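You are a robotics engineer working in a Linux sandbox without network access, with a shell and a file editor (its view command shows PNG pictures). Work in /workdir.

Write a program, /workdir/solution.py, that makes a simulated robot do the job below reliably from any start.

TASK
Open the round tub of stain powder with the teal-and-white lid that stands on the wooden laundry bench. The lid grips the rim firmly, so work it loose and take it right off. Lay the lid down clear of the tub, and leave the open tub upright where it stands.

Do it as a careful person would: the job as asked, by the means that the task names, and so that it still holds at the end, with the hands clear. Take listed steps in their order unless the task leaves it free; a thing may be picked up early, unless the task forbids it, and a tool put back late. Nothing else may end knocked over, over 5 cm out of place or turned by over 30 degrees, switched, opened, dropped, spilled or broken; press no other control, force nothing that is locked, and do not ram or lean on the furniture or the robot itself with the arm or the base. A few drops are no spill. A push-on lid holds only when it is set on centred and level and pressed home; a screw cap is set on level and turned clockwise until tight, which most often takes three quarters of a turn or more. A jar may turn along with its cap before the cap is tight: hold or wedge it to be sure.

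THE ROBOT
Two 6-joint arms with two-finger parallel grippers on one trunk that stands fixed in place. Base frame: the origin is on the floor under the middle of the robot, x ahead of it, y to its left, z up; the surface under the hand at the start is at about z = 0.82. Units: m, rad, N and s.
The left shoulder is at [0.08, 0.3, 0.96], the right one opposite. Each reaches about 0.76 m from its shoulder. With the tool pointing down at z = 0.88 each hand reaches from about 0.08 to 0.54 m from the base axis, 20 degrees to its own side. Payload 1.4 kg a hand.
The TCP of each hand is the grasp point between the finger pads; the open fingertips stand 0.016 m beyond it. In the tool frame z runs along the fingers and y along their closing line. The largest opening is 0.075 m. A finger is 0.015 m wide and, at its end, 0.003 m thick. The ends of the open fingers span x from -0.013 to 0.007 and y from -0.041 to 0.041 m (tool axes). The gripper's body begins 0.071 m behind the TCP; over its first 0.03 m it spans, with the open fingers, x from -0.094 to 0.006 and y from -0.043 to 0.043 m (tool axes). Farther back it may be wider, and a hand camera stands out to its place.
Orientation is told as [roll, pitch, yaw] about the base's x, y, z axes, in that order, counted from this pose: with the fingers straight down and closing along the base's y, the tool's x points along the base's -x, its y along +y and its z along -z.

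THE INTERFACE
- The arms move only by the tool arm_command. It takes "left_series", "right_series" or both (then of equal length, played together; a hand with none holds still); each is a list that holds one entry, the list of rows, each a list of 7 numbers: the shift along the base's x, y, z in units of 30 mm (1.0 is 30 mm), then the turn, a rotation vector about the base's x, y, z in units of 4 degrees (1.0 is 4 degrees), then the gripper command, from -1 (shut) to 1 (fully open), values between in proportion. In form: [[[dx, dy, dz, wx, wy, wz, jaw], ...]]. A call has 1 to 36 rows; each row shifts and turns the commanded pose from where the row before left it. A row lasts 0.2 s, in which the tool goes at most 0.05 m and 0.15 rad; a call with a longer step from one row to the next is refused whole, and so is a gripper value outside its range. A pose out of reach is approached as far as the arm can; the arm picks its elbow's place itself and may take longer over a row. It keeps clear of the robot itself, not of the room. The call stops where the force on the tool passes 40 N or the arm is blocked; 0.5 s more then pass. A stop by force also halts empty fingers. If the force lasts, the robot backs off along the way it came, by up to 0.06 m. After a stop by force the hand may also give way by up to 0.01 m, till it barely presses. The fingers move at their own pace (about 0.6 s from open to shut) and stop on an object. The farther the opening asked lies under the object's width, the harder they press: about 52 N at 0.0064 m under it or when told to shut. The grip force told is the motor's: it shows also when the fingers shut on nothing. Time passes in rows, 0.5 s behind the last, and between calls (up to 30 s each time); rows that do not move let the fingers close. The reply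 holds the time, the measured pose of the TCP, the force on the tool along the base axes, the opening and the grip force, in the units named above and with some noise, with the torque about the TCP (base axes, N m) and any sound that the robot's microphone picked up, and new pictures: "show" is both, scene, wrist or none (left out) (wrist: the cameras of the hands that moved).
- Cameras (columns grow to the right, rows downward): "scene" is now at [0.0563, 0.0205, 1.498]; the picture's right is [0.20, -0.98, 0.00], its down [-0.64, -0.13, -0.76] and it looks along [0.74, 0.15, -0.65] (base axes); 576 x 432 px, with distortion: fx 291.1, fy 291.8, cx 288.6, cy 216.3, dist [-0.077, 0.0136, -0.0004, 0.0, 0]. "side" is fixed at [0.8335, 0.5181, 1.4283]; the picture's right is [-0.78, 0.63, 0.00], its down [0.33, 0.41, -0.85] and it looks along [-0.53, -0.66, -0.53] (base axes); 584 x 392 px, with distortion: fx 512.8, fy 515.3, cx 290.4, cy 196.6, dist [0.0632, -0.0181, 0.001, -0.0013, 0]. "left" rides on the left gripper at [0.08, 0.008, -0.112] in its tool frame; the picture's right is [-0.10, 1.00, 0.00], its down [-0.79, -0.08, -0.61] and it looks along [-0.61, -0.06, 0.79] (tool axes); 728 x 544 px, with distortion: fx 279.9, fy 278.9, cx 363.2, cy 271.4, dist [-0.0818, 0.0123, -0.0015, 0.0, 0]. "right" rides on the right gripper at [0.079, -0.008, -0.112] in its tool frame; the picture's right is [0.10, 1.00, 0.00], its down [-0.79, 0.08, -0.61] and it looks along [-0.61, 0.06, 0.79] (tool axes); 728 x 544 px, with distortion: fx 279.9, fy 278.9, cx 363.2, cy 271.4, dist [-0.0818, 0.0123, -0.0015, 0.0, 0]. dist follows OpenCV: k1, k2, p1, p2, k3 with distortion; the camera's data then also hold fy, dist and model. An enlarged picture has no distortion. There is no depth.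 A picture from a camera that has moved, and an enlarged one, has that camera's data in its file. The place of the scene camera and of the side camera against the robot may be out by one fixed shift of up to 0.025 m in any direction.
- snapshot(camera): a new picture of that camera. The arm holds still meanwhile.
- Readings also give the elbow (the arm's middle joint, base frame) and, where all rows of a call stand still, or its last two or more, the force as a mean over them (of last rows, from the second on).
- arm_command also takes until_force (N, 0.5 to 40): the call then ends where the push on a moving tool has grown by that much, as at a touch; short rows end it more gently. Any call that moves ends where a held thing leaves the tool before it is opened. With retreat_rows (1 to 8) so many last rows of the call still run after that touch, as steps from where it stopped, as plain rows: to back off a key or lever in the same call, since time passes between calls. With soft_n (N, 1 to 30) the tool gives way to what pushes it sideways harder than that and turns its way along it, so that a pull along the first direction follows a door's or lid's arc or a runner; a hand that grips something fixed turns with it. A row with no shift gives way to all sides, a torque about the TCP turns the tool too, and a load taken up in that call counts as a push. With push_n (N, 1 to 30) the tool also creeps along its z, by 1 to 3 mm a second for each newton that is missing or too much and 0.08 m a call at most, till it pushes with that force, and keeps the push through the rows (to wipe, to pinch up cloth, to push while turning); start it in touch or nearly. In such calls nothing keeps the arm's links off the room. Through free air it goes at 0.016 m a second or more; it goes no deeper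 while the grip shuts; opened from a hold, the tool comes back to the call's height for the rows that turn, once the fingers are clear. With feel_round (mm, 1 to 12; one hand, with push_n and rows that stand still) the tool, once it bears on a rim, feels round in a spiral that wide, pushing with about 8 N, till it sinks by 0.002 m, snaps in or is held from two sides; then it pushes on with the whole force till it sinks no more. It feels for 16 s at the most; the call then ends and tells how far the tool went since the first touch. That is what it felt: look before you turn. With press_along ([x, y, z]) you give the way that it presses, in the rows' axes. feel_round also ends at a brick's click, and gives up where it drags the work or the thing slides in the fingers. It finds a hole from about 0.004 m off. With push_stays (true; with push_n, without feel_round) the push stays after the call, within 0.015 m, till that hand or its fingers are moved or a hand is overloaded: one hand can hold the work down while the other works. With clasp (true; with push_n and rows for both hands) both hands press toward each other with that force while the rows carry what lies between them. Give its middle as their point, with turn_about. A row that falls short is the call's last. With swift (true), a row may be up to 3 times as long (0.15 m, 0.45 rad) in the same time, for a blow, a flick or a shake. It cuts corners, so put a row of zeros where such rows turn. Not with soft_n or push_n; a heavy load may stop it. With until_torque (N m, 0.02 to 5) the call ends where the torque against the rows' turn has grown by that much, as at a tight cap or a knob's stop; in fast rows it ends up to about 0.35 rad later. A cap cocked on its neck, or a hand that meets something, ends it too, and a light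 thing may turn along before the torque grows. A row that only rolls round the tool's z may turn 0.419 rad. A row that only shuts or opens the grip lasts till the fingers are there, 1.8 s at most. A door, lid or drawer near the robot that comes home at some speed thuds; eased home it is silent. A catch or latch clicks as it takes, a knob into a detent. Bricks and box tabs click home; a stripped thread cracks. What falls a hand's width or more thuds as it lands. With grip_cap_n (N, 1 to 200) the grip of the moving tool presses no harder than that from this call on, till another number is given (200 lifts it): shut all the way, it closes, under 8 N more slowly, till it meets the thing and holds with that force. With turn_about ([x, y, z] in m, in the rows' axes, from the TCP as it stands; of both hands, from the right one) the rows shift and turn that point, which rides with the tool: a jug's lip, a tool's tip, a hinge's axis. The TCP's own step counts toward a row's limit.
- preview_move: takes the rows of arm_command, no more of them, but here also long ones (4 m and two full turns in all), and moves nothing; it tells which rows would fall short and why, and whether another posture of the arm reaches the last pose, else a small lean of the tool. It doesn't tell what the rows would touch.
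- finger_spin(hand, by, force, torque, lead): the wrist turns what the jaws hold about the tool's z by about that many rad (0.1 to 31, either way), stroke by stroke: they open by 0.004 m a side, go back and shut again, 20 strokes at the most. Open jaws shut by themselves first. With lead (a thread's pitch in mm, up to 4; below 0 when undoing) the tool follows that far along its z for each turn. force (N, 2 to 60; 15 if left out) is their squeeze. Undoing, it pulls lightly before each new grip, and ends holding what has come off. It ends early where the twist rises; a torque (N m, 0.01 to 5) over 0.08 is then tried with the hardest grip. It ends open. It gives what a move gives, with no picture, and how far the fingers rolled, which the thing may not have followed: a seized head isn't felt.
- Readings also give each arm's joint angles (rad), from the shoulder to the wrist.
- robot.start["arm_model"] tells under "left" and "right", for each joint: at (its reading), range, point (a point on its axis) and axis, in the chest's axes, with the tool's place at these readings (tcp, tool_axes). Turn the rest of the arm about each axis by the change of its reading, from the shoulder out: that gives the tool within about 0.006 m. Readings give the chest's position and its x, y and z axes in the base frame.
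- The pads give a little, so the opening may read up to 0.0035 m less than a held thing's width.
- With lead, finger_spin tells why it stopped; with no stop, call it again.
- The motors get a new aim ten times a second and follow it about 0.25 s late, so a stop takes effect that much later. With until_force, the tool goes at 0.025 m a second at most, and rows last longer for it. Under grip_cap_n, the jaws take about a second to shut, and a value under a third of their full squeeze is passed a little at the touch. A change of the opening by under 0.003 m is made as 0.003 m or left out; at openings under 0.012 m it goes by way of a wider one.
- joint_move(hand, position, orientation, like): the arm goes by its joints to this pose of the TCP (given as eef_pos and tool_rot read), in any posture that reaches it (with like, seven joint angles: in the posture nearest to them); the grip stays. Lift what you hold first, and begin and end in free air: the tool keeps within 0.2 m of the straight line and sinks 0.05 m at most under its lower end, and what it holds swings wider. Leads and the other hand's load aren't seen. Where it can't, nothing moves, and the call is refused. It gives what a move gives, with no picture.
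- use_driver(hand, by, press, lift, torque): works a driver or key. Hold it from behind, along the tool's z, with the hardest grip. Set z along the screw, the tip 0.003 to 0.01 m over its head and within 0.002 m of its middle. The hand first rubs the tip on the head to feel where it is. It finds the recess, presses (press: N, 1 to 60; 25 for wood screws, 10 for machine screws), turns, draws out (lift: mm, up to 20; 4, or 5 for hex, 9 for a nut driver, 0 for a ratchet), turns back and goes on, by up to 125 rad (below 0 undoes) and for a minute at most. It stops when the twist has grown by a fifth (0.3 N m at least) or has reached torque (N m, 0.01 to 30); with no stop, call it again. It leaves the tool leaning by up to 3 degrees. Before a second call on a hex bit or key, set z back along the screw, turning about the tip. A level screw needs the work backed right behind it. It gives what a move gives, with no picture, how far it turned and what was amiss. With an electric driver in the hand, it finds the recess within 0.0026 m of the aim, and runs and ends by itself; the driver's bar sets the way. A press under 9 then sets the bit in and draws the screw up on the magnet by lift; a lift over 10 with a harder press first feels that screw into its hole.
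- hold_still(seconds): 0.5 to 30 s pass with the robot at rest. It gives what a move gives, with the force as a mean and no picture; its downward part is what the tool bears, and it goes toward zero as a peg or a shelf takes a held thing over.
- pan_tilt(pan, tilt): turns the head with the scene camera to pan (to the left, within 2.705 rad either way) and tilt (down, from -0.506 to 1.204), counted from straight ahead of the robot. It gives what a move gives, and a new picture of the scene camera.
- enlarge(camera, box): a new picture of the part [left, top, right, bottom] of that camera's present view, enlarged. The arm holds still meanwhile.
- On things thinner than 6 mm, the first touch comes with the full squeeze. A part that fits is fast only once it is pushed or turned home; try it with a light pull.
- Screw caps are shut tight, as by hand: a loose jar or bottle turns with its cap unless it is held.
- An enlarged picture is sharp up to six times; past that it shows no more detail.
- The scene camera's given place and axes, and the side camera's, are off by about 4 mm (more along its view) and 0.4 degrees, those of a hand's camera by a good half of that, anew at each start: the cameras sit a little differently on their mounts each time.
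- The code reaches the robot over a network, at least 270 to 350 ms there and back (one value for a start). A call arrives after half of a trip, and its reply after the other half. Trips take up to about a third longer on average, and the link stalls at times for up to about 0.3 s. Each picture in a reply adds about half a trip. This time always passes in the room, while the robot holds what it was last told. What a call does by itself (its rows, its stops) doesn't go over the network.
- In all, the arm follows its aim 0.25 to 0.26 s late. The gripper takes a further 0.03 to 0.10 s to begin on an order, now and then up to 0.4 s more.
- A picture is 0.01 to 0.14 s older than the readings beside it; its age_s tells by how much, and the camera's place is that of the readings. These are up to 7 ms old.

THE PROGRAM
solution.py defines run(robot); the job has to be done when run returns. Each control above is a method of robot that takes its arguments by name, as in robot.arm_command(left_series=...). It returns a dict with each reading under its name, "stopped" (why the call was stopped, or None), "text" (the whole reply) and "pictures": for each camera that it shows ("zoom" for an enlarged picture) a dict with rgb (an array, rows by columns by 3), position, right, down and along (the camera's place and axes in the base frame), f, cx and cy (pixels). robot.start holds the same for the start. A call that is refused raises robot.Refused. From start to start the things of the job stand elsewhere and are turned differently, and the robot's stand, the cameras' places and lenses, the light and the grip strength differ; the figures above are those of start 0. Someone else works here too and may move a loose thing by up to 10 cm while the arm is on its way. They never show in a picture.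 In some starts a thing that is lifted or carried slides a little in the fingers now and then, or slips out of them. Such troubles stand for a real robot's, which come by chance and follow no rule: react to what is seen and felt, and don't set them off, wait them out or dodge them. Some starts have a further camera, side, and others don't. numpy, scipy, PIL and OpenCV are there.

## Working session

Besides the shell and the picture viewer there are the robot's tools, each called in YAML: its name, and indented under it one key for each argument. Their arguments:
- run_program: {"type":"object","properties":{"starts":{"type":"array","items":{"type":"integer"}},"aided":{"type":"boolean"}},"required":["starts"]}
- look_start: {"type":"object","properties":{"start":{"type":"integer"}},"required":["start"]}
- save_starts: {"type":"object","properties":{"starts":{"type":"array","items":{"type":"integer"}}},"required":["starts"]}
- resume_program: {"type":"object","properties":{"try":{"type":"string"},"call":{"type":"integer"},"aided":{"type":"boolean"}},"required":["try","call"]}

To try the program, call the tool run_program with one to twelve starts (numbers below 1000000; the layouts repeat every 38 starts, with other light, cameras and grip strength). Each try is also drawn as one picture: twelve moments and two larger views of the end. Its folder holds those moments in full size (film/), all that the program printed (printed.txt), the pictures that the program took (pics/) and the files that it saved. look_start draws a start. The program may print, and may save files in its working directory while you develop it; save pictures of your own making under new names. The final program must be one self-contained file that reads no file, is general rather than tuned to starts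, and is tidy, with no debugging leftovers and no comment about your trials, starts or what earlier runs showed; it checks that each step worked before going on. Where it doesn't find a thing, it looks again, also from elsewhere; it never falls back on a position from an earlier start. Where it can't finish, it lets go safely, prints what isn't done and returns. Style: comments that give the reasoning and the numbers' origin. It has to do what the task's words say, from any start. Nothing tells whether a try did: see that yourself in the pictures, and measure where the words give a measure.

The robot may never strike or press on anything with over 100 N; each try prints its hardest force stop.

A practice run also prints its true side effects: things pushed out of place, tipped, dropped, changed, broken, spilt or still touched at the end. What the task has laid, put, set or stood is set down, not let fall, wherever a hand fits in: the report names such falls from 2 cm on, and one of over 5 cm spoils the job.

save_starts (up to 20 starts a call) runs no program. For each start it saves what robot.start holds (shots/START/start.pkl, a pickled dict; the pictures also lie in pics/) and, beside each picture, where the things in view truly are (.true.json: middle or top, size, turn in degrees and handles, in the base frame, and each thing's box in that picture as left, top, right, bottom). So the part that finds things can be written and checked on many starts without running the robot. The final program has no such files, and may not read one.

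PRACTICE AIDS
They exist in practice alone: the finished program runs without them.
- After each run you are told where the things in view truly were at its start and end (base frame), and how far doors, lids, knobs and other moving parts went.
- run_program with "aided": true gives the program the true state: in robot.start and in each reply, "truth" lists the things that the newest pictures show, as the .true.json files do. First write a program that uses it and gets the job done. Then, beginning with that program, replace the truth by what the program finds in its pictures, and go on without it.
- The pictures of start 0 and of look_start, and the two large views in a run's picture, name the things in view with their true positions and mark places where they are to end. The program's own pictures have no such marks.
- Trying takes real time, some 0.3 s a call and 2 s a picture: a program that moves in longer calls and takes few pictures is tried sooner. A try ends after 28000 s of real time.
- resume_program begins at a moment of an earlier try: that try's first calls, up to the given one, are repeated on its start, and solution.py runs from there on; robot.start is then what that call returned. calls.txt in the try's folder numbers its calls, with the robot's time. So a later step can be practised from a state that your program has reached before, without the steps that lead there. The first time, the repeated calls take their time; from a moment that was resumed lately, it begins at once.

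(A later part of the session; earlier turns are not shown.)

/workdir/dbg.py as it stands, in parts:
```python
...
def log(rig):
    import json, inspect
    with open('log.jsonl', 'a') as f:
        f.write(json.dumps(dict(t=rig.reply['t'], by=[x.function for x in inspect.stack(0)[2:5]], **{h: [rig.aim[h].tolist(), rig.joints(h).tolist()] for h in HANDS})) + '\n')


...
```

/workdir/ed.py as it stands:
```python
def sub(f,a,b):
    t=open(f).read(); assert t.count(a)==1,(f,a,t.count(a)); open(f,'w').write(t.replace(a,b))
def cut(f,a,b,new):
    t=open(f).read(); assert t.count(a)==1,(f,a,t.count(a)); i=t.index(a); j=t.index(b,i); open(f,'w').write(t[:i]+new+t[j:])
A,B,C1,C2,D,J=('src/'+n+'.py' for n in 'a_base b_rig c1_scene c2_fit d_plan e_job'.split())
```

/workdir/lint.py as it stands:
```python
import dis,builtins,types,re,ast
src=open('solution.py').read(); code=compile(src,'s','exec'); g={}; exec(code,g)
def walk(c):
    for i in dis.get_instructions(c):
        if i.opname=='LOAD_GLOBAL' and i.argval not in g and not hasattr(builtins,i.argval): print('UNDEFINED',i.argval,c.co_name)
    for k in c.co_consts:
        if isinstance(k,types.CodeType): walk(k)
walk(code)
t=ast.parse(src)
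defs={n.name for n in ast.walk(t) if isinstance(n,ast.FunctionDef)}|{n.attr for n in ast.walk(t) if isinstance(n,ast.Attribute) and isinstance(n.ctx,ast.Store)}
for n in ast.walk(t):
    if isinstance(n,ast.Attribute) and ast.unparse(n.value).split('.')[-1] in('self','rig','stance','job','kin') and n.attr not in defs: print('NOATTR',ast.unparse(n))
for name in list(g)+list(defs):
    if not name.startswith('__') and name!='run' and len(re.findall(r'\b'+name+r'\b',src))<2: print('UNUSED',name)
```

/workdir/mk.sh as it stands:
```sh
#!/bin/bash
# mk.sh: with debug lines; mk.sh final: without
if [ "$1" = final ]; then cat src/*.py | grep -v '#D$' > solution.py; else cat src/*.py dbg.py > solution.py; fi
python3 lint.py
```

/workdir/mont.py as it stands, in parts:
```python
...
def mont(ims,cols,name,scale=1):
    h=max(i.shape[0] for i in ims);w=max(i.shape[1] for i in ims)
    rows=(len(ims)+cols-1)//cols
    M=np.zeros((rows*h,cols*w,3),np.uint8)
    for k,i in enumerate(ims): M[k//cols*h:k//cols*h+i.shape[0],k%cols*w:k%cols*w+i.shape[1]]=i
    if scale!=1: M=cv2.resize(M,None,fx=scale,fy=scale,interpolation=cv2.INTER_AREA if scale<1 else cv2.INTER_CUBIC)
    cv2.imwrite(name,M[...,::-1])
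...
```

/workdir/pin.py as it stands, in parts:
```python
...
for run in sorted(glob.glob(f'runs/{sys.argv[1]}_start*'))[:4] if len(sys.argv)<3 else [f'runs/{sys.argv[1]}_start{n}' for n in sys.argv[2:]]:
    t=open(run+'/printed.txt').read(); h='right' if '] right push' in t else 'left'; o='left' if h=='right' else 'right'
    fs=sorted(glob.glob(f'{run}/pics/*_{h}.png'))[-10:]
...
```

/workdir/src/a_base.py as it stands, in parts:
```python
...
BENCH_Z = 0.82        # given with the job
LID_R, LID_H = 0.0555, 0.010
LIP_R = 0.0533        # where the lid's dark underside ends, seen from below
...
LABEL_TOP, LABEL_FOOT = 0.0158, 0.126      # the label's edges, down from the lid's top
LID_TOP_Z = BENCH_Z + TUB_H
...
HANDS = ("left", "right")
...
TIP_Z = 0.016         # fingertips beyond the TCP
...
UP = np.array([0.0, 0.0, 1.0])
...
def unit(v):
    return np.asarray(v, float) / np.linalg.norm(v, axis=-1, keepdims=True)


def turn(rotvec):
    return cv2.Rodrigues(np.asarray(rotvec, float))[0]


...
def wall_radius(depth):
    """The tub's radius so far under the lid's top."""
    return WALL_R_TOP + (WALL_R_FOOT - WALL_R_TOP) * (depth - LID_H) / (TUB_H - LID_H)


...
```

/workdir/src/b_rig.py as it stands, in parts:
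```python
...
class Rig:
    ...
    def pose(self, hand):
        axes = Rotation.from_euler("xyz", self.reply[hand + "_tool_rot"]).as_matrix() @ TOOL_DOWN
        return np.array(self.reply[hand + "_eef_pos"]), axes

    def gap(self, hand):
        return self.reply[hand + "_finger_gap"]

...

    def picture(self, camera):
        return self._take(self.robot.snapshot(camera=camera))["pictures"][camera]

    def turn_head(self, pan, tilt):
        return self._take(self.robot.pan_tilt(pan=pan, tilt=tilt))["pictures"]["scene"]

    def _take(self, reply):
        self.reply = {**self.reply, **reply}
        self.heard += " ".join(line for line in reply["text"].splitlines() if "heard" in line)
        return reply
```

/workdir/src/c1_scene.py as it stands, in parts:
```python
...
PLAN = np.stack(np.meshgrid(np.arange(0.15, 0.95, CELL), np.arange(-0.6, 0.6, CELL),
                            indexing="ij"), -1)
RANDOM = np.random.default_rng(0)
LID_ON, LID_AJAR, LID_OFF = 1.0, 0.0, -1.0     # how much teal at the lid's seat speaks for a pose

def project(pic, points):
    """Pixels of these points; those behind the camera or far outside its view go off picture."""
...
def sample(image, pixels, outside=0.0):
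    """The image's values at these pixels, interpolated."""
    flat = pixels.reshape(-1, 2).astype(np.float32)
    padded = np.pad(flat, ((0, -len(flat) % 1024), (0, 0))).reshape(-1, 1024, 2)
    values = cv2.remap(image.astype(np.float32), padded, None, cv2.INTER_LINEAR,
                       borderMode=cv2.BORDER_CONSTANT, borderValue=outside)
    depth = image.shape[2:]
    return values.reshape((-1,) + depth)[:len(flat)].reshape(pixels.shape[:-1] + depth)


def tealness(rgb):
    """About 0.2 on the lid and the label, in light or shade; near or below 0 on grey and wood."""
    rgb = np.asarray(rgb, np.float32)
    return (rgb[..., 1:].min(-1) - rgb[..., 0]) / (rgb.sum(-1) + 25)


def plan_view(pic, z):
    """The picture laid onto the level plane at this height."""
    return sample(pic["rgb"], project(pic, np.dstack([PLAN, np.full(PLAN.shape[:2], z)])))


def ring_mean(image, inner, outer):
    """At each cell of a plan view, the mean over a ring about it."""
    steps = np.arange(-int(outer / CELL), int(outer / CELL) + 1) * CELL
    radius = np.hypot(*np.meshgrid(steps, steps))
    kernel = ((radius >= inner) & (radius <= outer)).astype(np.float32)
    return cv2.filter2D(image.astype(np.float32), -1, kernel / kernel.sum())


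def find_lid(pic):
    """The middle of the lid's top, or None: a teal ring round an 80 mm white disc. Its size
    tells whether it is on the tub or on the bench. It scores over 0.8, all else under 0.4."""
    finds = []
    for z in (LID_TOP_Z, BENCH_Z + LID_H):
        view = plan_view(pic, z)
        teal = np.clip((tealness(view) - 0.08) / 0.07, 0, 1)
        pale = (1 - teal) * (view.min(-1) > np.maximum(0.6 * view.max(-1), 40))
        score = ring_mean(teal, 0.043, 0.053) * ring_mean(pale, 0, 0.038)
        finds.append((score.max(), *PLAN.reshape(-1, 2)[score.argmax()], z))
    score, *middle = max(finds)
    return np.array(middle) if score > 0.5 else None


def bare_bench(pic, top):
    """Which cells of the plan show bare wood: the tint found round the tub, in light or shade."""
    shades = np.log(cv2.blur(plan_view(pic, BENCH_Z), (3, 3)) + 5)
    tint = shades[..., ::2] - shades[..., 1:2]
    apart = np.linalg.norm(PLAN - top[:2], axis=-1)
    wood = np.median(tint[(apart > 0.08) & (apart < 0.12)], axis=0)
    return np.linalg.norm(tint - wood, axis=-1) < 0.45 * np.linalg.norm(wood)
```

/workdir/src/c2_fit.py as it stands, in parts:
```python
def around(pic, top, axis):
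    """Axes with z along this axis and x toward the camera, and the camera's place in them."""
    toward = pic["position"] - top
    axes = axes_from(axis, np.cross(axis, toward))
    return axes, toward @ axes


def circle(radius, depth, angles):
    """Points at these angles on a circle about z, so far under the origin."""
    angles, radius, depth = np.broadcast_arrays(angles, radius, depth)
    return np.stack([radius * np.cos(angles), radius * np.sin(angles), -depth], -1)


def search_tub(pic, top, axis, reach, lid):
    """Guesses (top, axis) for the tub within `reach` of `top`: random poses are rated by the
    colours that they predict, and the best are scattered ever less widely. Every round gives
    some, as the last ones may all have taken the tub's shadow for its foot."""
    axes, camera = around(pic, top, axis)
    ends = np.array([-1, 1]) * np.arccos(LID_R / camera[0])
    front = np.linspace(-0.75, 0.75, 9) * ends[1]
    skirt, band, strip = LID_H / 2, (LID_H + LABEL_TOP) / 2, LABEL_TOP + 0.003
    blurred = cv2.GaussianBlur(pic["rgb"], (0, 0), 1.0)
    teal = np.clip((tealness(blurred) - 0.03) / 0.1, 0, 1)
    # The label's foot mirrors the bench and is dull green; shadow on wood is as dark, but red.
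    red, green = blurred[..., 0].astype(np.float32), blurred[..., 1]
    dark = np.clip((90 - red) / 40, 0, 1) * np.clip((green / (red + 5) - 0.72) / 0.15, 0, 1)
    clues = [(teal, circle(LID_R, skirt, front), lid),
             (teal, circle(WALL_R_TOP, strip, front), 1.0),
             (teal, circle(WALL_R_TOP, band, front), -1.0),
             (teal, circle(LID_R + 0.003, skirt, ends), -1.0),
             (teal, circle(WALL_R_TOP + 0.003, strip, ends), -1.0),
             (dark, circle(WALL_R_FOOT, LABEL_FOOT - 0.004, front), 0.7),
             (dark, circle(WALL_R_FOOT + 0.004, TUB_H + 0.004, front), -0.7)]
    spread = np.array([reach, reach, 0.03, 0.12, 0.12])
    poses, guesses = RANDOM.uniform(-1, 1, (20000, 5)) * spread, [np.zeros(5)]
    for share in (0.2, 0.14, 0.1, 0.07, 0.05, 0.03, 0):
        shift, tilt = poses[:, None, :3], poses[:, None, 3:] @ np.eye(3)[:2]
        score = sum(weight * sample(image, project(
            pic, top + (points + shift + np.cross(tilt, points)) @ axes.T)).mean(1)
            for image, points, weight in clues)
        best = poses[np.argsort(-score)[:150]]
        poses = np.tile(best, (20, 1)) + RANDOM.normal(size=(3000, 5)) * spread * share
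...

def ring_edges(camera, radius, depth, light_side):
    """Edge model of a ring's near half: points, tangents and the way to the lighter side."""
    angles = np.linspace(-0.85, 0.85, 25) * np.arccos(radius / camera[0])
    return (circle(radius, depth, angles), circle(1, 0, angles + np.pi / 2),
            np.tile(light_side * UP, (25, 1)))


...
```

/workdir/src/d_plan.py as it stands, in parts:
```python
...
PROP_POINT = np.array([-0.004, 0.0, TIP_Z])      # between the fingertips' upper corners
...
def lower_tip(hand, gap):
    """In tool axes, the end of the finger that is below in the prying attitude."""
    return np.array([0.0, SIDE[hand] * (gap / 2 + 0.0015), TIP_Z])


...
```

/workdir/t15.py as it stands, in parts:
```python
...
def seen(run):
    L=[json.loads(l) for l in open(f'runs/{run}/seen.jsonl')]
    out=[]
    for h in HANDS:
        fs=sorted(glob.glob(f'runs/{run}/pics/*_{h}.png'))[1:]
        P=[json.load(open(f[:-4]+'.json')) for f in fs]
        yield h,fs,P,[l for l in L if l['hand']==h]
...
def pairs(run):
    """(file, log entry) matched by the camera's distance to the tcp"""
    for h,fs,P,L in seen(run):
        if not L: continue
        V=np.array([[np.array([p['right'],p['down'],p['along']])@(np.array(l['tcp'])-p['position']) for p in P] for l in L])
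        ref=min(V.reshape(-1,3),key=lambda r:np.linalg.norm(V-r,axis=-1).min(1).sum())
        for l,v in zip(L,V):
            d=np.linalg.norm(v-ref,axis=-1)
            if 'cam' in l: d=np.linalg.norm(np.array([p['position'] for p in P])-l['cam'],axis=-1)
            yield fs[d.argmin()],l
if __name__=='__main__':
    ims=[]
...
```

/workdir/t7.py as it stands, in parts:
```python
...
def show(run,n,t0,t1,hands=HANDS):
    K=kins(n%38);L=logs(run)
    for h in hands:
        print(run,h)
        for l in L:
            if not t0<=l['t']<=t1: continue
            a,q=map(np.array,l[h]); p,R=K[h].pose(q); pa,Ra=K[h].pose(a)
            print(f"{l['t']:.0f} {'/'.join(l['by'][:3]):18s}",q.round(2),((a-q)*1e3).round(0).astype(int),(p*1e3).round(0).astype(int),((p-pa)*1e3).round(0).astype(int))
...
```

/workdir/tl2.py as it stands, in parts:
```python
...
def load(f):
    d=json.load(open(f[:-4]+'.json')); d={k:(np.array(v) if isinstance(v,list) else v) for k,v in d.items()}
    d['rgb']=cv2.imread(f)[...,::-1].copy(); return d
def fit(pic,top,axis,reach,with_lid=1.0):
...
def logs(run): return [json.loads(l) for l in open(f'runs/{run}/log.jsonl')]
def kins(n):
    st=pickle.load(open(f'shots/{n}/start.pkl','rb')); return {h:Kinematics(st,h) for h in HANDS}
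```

View /workdir/my/v.png

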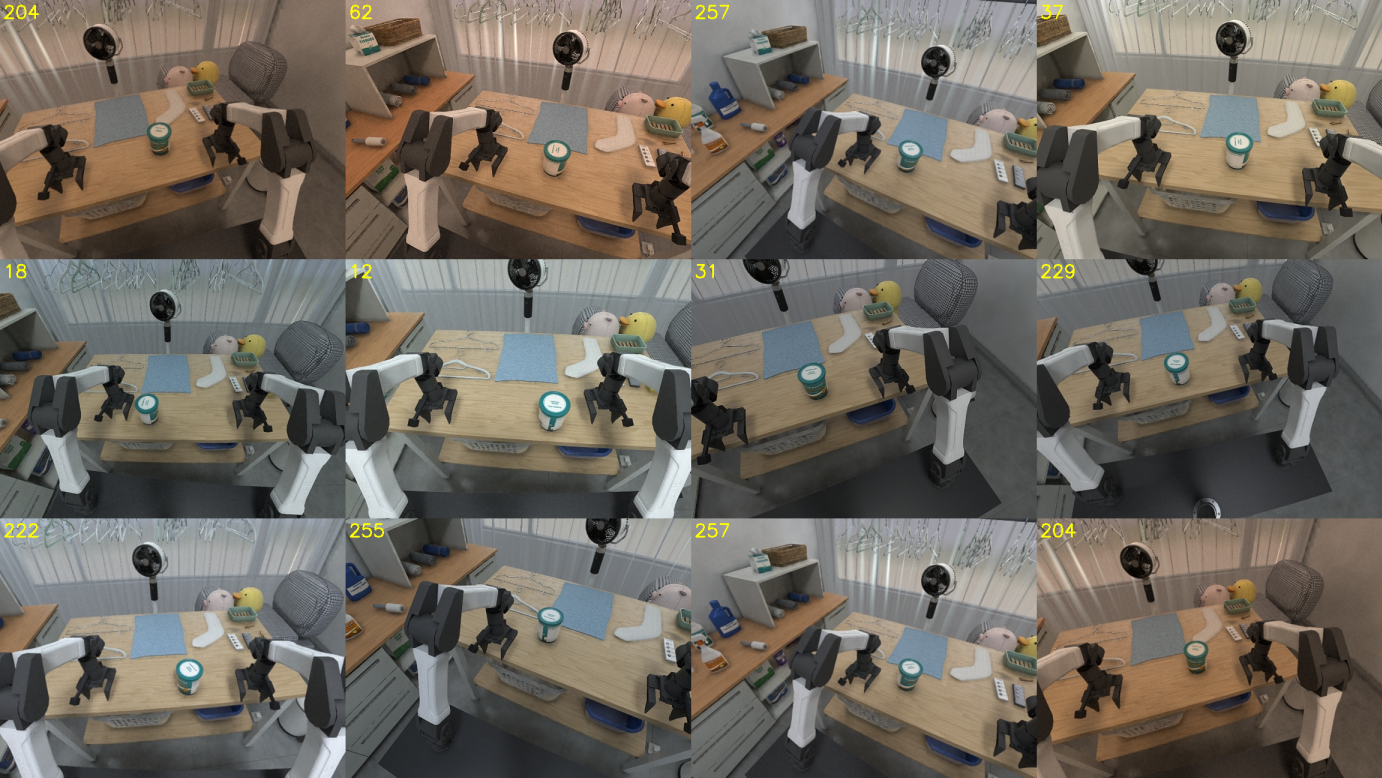

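```bash
cd /workdir && cp -r src src_old && python3 - <<'E'
from ed import *
cut(C1,'def tealness(','def plan_view','''def balanced(pic):
    """The picture without its colour cast. Ranked from cool to warm, the pixels between the few
    blue things and the wood are the greys of the room and of the robot itself."""
    small = cv2.resize(pic["rgb"], None, fx=0.25, fy=0.25, interpolation=cv2.INTER_AREA)
    colours = small.reshape(-1, 3) + 1.0
    ranked = colours[np.argsort(colours[:, 0] / colours[:, 2])]
    grey = ranked[int(0.2 * len(ranked)):int(0.45 * len(ranked))].mean(0)
    return {**pic, "rgb": (pic["rgb"] * grey[1] / grey).astype(np.float32)}


def tealness(rgb):
    """1 on the lid and the label, whose green and blue are alike and well above their red (by
    0.13 of the sum or more, less under glare); 0 on grey, blue and wood."""
    red, green, blue = np.moveaxis(rgb, -1, 0)
    excess = (np.minimum(green, blue) - red - 0.7 * np.abs(green - blue)) / (rgb.sum(-1) + 25)
    return np.clip((excess - 0.02) / 0.07, 0, 1)


''')
cut(C1,'def find_lid(','def bare_bench','''def find_lid(pic):
    """The middle of the lid's upper face, or None: a teal ring round an 80 mm white disc or,
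    upside down, a teal disc. Its size tells whether it is on the tub or on the bench. It scores
    over 0.7, all else under 0.4."""
    finds = []
    for z in (LID_TOP_Z, BENCH_Z + LID_H):
        view = plan_view(pic, z)
        teal = tealness(view)
        pale = (1 - teal) * (view.min(-1) > np.maximum(0.6 * view.max(-1), 40))
        underside = ring_mean(teal, 0, 0.038) * (1 - ring_mean(teal, 0.061, 0.068))
        score = ring_mean(teal, 0.043, 0.053) * np.maximum(ring_mean(pale, 0, 0.038), underside)
        finds.append((score.max(), *PLAN.reshape(-1, 2)[score.argmax()], z))
    score, *middle = max(finds)
    find_lid.finds = finds  #D
    return np.array(middle) if score > 0.5 else None


''')
sub(B,'return self._take(self.robot.snapshot(camera=camera))["pictures"][camera]','return balanced(self._take(self.robot.snapshot(camera=camera))["pictures"][camera])')
sub(B,'return self._take(self.robot.pan_tilt(pan=pan, tilt=tilt))["pictures"]["scene"]','return balanced(self._take(self.robot.pan_tilt(pan=pan, tilt=tilt))["pictures"]["scene"])')
sub(C2,'teal = np.clip((tealness(blurred) - 0.03) / 0.1, 0, 1)','teal = tealness(blurred)')
sub(C2,'blurred[..., 0].astype(np.float32)','blurred[..., 0]')
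E
./mk.sh; cat > t17.py <<'E'
from tl2 import *
import os
np.set_printoptions(suppress=True,linewidth=150,precision=2)
R=[]
for n in sorted(map(int,os.listdir('shots'))):
    find_lid(balanced(load(f'shots/{n}/pics/000_scene.png'))); R.append([f[0] for f in find_lid.finds])
print('on tub',np.percentile(R,[0,50,100],axis=0).T)
for run in sorted(glob.glob('runs/03[23]*')):
    o=[]
    for f in sorted(glob.glob(run+'/pics/*scene.png'))[2:11]:
        find_lid(balanced(load(f))); o.append('/'.join(f'{x[0]*100:.0f}' for x in find_lid.finds))
    print(run,*o)
ims=[]
for f in ['032_start44/pics/046_right','032_start54/pics/044_left','032_start54/pics/041_left','032_start50/pics/054_left','033_start60/pics/024_right','033_start60/pics/025_left']:
    p=balanced(load(f'runs/{f}.png'))['rgb']; t=tealness(cv2.GaussianBlur(p,(0,0),0.8))
    ims+= [np.clip(p,0,255).astype(np.uint8)[:330,130:620], np.dstack([t*255]*3).astype(np.uint8)[:330,130:620]]
mont(ims,4,'my/v.png',0.9)
E
python3 t17.py
```

```text
UNUSED TRIES
on tub [[0.94 0.97 0.99]
 [0.5  0.53 0.66]]
runs/032_start44 96/59 96/59 96/57 27/95
runs/032_start50 97/53 98/53 98/53 27/96
runs/032_start54 97/50 97/50 97/49 28/96
runs/033_start57 99/53 98/53 99/54 27/97
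runs/033_start58 97/62 97/61 96/58 25/93
runs/033_start59 95/58 95/58 95/57 26/94
runs/033_start60 98/52 99/52 98/51 36/100 35/99 36/100 36/100 35/100 37/99
runs/033_start61 97/54 97/54 97/53 26/97
runs/033_start62 97/52 97/51 97/51 96/50 99/54
```

View /workdir/my/v.png

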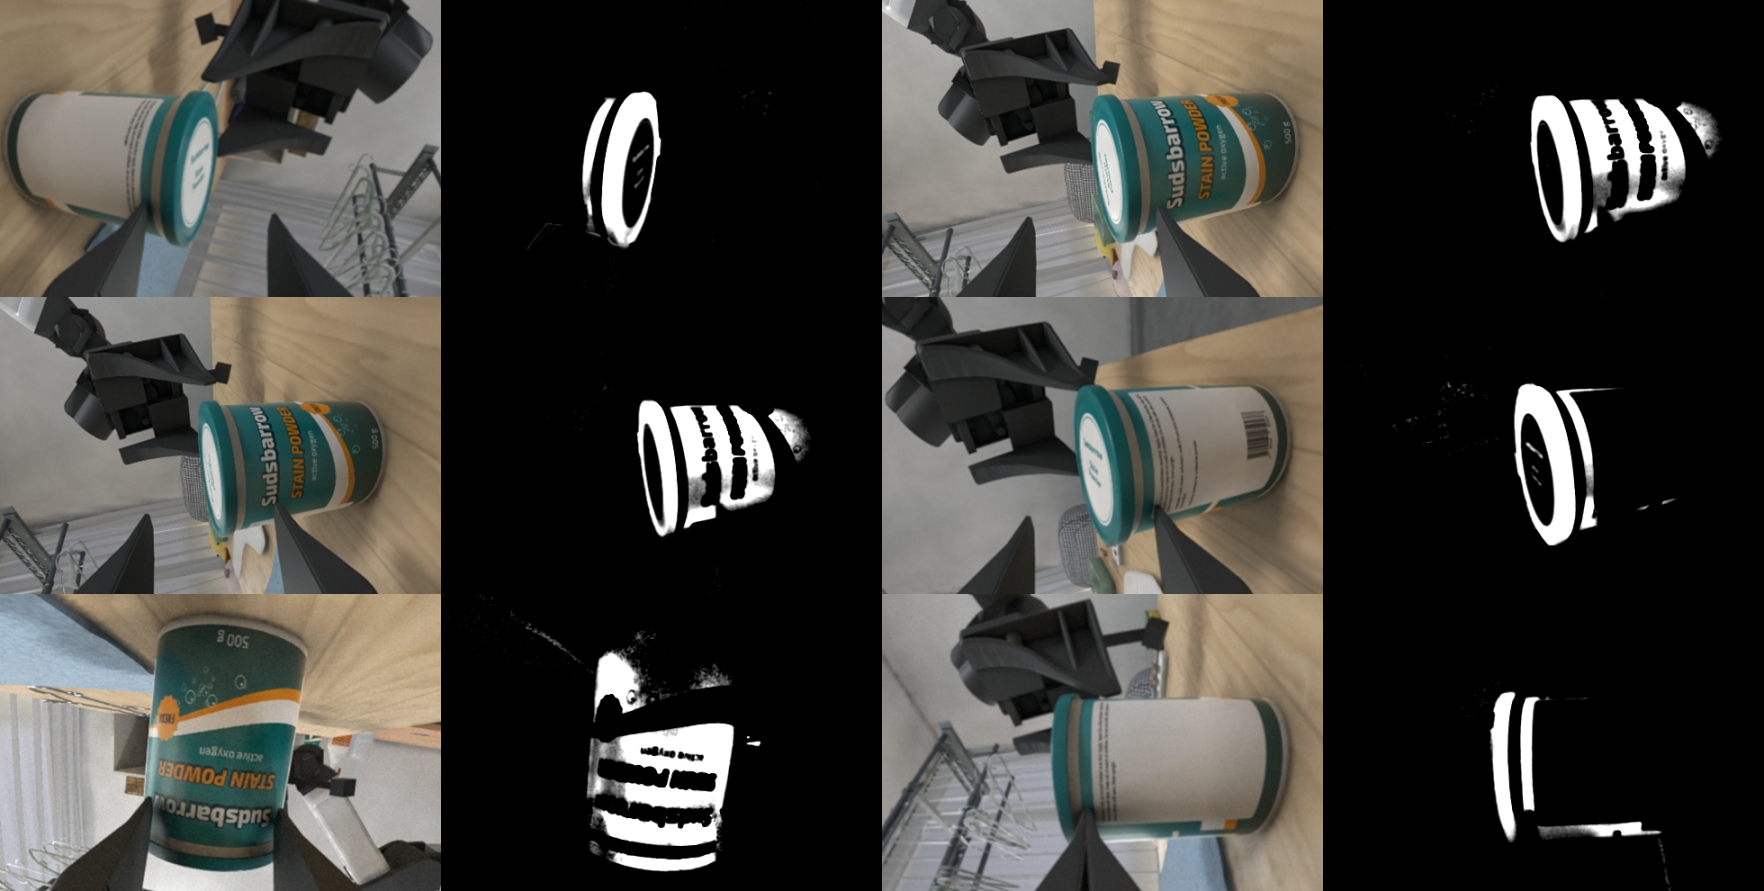

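```bash
cd /workdir && python3 - <<'E'
from ed import *
sub(C1,'''It scores
    over 0.7, all else under 0.4."""''','''It scores
    over 0.9 at the right height, under 0.7 at the wrong one."""''')
sub(C1,"if score > 0.5 else None","if score > 0.72 else None")
sub(B,'''    def picture(self, camera):
        return balanced(self._take(self.robot.snapshot(camera=camera))["pictures"][camera])
''','''    def picture(self, camera):
        pic = balanced(self._take(self.robot.snapshot(camera=camera))["pictures"][camera])
        if camera in HANDS:
            pic["clear"] = past_fingers(pic, self.pose(camera), self.gap(camera))
        return pic
''')
sub(C1,'def plan_view(','''def past_fingers(pic, pose, gap):
    """A mask for a hand's picture: 0 on its own two wedge-shaped fingers, 1 elsewhere."""
    wedge = np.array([(x, gap / 2 + y, z)
                      for z, far, thick in ((TIP_Z + 0.002, -0.005, 0.004), (-0.03, -0.03, 0.025))
                      for x in (far, 0.007) for y in (-0.001, thick)])
    mask = np.ones(pic["rgb"].shape[:2], np.uint8)
    for side in (-1, 1):
        corners = project(pic, pose[0] + wedge * [1, side, 1] @ pose[1].T).astype(np.int32)
        cv2.fillConvexPoly(mask, cv2.convexHull(corners), 0)
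    return mask


def plan_view(''')
sub(C2,"    spread = np.array([reach, reach, 0.03, 0.12, 0.12])","    spread = np.array([reach, reach, 0.03, 2 * tilt_doubt(lid), 2 * tilt_doubt(lid)])")
sub(C2,"def search_tub(",'''def tilt_doubt(lid):
    """How far the tub's axis may be from the one expected. The tilt toward the camera shows
    best in the seated lid's width; while the lid is ajar, the last one found is kept."""
    return 0.002 if lid == LID_AJAR else 0.06


def search_tub(''')
t=open(C2).read(); t=t[:t.index('def ring_edges(')]+'''def ring_edge(camera, radius, depth, light_side):
    """Edge model of a ring's near half, between teal, which has next to no red, and white."""
    angles = np.linspace(-0.85, 0.85, 25) * np.arccos(radius / camera[0])
    return circle(radius, depth, angles), circle(1, 0, angles + np.pi / 2), light_side * UP, RED


def side_edge(camera, radii, depths, colour):
    """Edge model of the outline, left and right."""
    angles = np.array([[-1], [1]]) * np.arccos(np.mean(radii) / camera[0])
    points = circle(radii, depths, angles).reshape(-1, 3)
    return points, UP, unit(points * [1, 1, 0]), colour


def tub_edges(camera):
    """The label's upper and lower edge, the wall's outline, the lid's lower edge and its outline.
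    For each point: which edge, the place, the tangent, a way across, the colour that rises so."""
    depths = np.linspace(LABEL_TOP + 0.003, LABEL_FOOT - 0.003, 18)
    edges = [ring_edge(camera, wall_radius(LABEL_TOP), LABEL_TOP, 1),
             ring_edge(camera, wall_radius(LABEL_FOOT), LABEL_FOOT, -1),
             side_edge(camera, wall_radius(depths), depths, ANY_COLOUR),
             # From below, the lid's dark underside reaches in to the wall.
             ring_edge(camera, LID_R if -camera[2] < LID_H else LIP_R, LID_H, -1),
             side_edge(camera, LID_R, np.linspace(0.002, 0.007, 18), RED_OVER_GREEN)]
    kind = np.repeat(range(len(edges)), [len(edge[0]) for edge in edges])
    return kind, *np.hstack([np.broadcast_arrays(*edge) for edge in edges])


def find_edges(pic, shades, points, tangents, across, colours, span):
    """For each model point: its pixel, the edge's normal, the way along that to the strongest
    step within `span` pixels, and whether there is one."""
    pixels = project(pic, points)
    normals = unit((project(pic, points + 1e-3 * tangents) - pixels)[:, ::-1] * [1, -1] + 1e-9)
    normals[((project(pic, points + 1e-3 * across) - pixels) * normals).sum(1) < 0] *= -1
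    ways = np.arange(-span - 1.5, span + 1.6, 0.5)
    lines = pixels[:, None] + ways[:, None] * normals[:, None]
    profile = sample(shades, lines)
    rise = profile[:, 4:] - profile[:, :-4]
    strength = np.where(colours.any(1, keepdims=True), (rise * colours[:, None]).sum(-1),
                        np.linalg.norm(rise, axis=-1))
    rows, peak = np.arange(len(points)), strength[:, 1:-1].argmax(1) + 1
    before, at, after = (strength[rows, peak + i] for i in (-1, 0, 1))
    offsets = ways[peak + 2] + 0.25 * (after - before) / np.maximum(2 * at - before - after, 1e-6)
    in_view = sample(pic["clear"], lines).min(1) > 0.99
    return pixels, normals, offsets, in_view & (at > 0.06) & (at >= before) & (at >= after)


def fit_tub(pic, shades, top, axis, spans, lid):
    """Shift and tilt the tub until its edges lie on the picture's. Also returns, for each edge,
    the share of its points that agree. The lid's lower edge is only rated: loose, it is higher."""
    prior, moved = 1 / np.repeat([0.02, tilt_doubt(lid)], [3, 2]), np.zeros(5)
    for span in spans:
        axes, camera = around(pic, top, axis)
        kind, *vectors, colours = tub_edges(camera)
        arms, tangents, across = vectors @ axes.T
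        pixels, normals, offsets, found = find_edges(
            pic, shades, top + arms, tangents, across, colours, span)
        found &= (kind < 3) | (lid == LID_ON)
        motions = [*np.eye(3), np.cross(axes[:, 0], arms), np.cross(axes[:, 1], arms)]
        slopes = np.stack([((project(pic, top + arms + 1e-4 * motion) - pixels) * normals).sum(1)
                           for motion in motions], 1) / 1e-4
        step, used = np.zeros(5), found & (kind != 3)
        for scale in (span, span / 2, span / 4, span / 4):          # Cauchy weights
            weight = used / np.sqrt(1 + ((offsets - slopes @ step) / scale) ** 2) / 1.5
            step = np.linalg.lstsq(np.vstack([slopes * weight[:, None], np.diag(prior)]),
                                   np.r_[offsets * weight, -prior * moved], rcond=None)[0]
        moved += step
        top, axis = top + step[:3], turn(axes[:, :2] @ step[3:]) @ axis
    # Outlines are blurred and a loose lid sits higher: more leeway (pixels) than for the print.
    agrees = found & (np.abs(offsets) < np.array([1.2, 1.2, 2.2, 3.0, 2.2])[kind])
    fit_tub.last = pixels, agrees, found  #D
    return top, axis, np.bincount(kind, agrees) / np.bincount(kind)


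def find_tub(pic, top, axis, reach, lid):
    """The tub (middle of the seated lid's top, axis) within `reach` of this guess in a hand's
    picture, or None. `lid` is LID_ON, LID_AJAR or LID_OFF."""
    if np.linalg.norm(np.cross(pic["position"] - top, axis)) < 2 * LID_R:
        return None
    shades = cv2.GaussianBlur(np.log(pic["rgb"] + 15), (0, 0), 0.8)
    # Wide spans (pixels) pull in a poor guess; narrow ones keep a good one off nearby print.
    fits = [fit_tub(pic, shades, *guess, spans, lid)
            for guess in search_tub(pic, top, axis, reach, lid)
            for spans in ((8, 6, 4, 3), (4, 3, 3))]
    # Fingers hide a third of the label's top; a white outline may vanish on a pale wall.
    sound = [fit for fit in fits if np.all(fit[2][:3] > (0.4, 0.7, 0.25))]
    if not sound:
        return None
    best = max(sound, key=lambda fit: fit[2].sum())
    find_tub.shares = best[2]  #D
    return fit_tub(pic, shades, *best[:2], (3, 3), lid)[:2]
'''
open(C2,'w').write(t)
sub(C1,"LID_ON, LID_AJAR,","RED, RED_OVER_GREEN, ANY_COLOUR = np.array([[1, 0, 0], [1, -1, 0], [0, 0, 0]])\nLID_ON, LID_AJAR,")
sub(C1,"    mask = np.ones(pic[\"rgb\"].shape[:2], np.uint8)","    mask = np.ones(pic[\"rgb\"].shape[:2], np.float32)")
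sub(C1,"cv2.remap(image.astype(np.float32), padded","cv2.remap(np.asarray(image, np.float32), padded")
E
./mk.sh; cat > t18.py <<'E'
# refit logged pictures: t18.py RUN... ; prints per picture: time, stage, tip's way out of the wall, depth, tilt toward camera
from t15 import *
def refit(run,hands=HANDS,show=None):
    n=int(run.split('start')[1]); K=kins(n%38); L=logs(run); txt=open(f'runs/{run}/dbg.txt').read()
    prier='right' if '] right push' in txt else 'left'; prev={}; rng=np.random.default_rng(1); out={h:[] for h in HANDS}; ng=0; ims=[]
    for f,l in pairs(run):
        h=l['hand']
        if h not in hands: continue
        e=[x for x in L if x['t']<=l['t']][-1]; pose=K[h].pose(np.array(e[h][1])); by='/'.join(l['by'])
        lid=LID_ON; gap=0.075
        if h==prier and h in prev and 'pinch' not in by: gap=0.001
        if by=='gauge/pinch':
            ng+=1
            if ng>1: lid=LID_AJAR; gap=0.02
        if by.startswith(('work','lay')): lid=LID_OFF; gap=0.009 if h==prier else 0.075
        pic=balanced(load(f)); pic['clear']=past_fingers(pic,pose,gap)
        g=prev.get(h,(np.array(l['top'])+rng.uniform(-.02,.02,3),UP))
        r=find_tub(pic,*g,0.045 if h not in prev else 0.025,lid)
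        if r is None: out[h].append(f"{l['t']:.0f}:NONE"); continue
        prev[h]=r; tip=pose[0]+pose[1]@(lower_tip(h,gap) if h==prier else PROP_POINT)-r[0]
        rad=np.linalg.norm(np.cross(tip,r[1])); d=-tip@r[1]
        if h!=prier: rad+=0.0163
        tow=unit((pic['position']-r[0])*[1,1,0])
        out[h].append(f"{'*' if by.startswith('gauge') or (h!=prier and by=='pry/work' and l['t']<40) else ''}{(rad-wall_radius(d))*1e3:.0f}/{np.degrees(r[1]@tow):.0f}")
        if show and show[0]<=l['t']<=show[1]:
            px,ok,found=fit_tub.last; im=cv2.resize(np.clip(pic['rgb']+(1-pic['clear'])[...,None]*[40,0,40],0,255).astype(np.uint8),None,fx=2,fy=2)
            for p,o in zip(px,ok): cv2.circle(im,(int(p[0]*2+1),int(p[1]*2+1)),2,(0,255,0) if o else (255,0,0),-1)
            lo=np.maximum(px.min(0)*2-70,0).astype(int); hi=(px.max(0)*2+70).astype(int); im=cv2.resize(im[lo[1]:hi[1],lo[0]:hi[0]],(480,440))
            cv2.putText(im,f[5:-4].replace('/pics',''),(5,16),0,0.55,(255,255,0),1); ims.append(im)
    for h in hands: print(run,'PRY ' if h==prier else 'prop',*out[h],flush=True)
    return ims
if __name__=='__main__':
    from multiprocessing import Pool
    Pool(2).map(refit,[r[5:] for a in sys.argv[1:] for r in sorted(glob.glob(f'runs/{a}*')) if glob.glob(r+'/seen.jsonl')],1)
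E
time OMP_NUM_THREADS=1 OPENBLAS_NUM_THREADS=1 python3 t18.py 031 032 033 | sort -k2,2 -s
```

```text
UNUSED TRIES
UNUSED shares
031_start51 PRY  85/-0 30/0 13/1 *-0/0 22/0 33/-1 17/-1 *0/-1 *-2/-1 *-10/-1 -13/-0
031_start44 PRY  84/-3 46/-0 12/-0 *6/-1 20/-1 30/-4 8/-4 7/-4 *14/-7 *15/-7 *14/-7 *8/-7 *-0/-7 -6/-5
032_start44 PRY  85/-3 45/-0 14/-1 14/-1 *5/-1 21/-0 30/-4 12/-4 9/-5 *7/-7 *12/-7 *6/-7 *-10/-7 -10/-7
032_start50 PRY  77/2 28/2 16/2 14/2 *4/2 *4/1 *4/-0 18/2 34/-0 9/-0 10/0 *6/0 *4/0 *2/0 *-7/1 -5/-1
032_start54 PRY  101/-0 31/3 12/3 12/3 *2/3 *1/-1 17/3 34/1 15/1 5/1 *4/2 *4/1 *2/1 *-7/2 -10/1
033_start57 PRY  88/1 25/2 17/2 15/2 *1/2 20/2 36/-0 17/0 15/0 *3/1 *1/1 *-0/1 *-8/1 -11/1
033_start58 PRY  78/-1 33/0 17/-0 14/-0 *2/-1 23/-1 30/-1 13/-1 14/-1 68:NONE *-0/-2 *-6/-2 -9/-2
033_start59 PRY  87/6 15/6 15/5 15/5 *-1/5 18/5 44/3 21/5 17/4 *1/6 *-1/6 *-10/5 -14/6
033_start60 PRY  67/1 16/-1 11/-0 12/-0 *-1/-0 20/-0 35/1 10/1 12/1 *2/1 *-1/1 *-10/1 -10/0
033_start61 PRY  71/-3 28/-3 17/-2 14/-2 *3/-3 22/-2 32/-2 17/-2 14/-2 *4/-2 *2/-2 *-8/-2 -12/-2
031_start51 prop 101/1 33/2 12/2 *2/2 27/2 93/1
031_start44 prop 104/-4 26/-1 15/-1 13/-1 *0/-1 25/-1 81/-3
032_start44 prop 104/-4 28/-1 16/-1 14/-1 *0/-1 25/-1 92/-3
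032_start50 prop 95/1 39/1 16/1 16/1 *3/2 28/1 93/1
032_start54 prop 75/1 37/1 15/1 15/1 *-4/2 21/1 78/1
033_start57 prop 89/0 38/0 14/1 13/1 *2/1 26/0 88/1
033_start58 prop 89/1 35/2 16/2 13/2 *0/2 24/2 88/2
033_start59 prop 106/-2 39/-1 15/-0 15/-0 *3/-0 28/-1 90/-1
033_start60 prop 93/-3 26/1 17/0 13/1 *5/1 29/1
033_start61 prop 106/-2 39/-2 14/-2 14/-2 *1/-2 25/-2 94/-3
real	0m49.676s
user	1m29.599s
sys	0m5.540s
```

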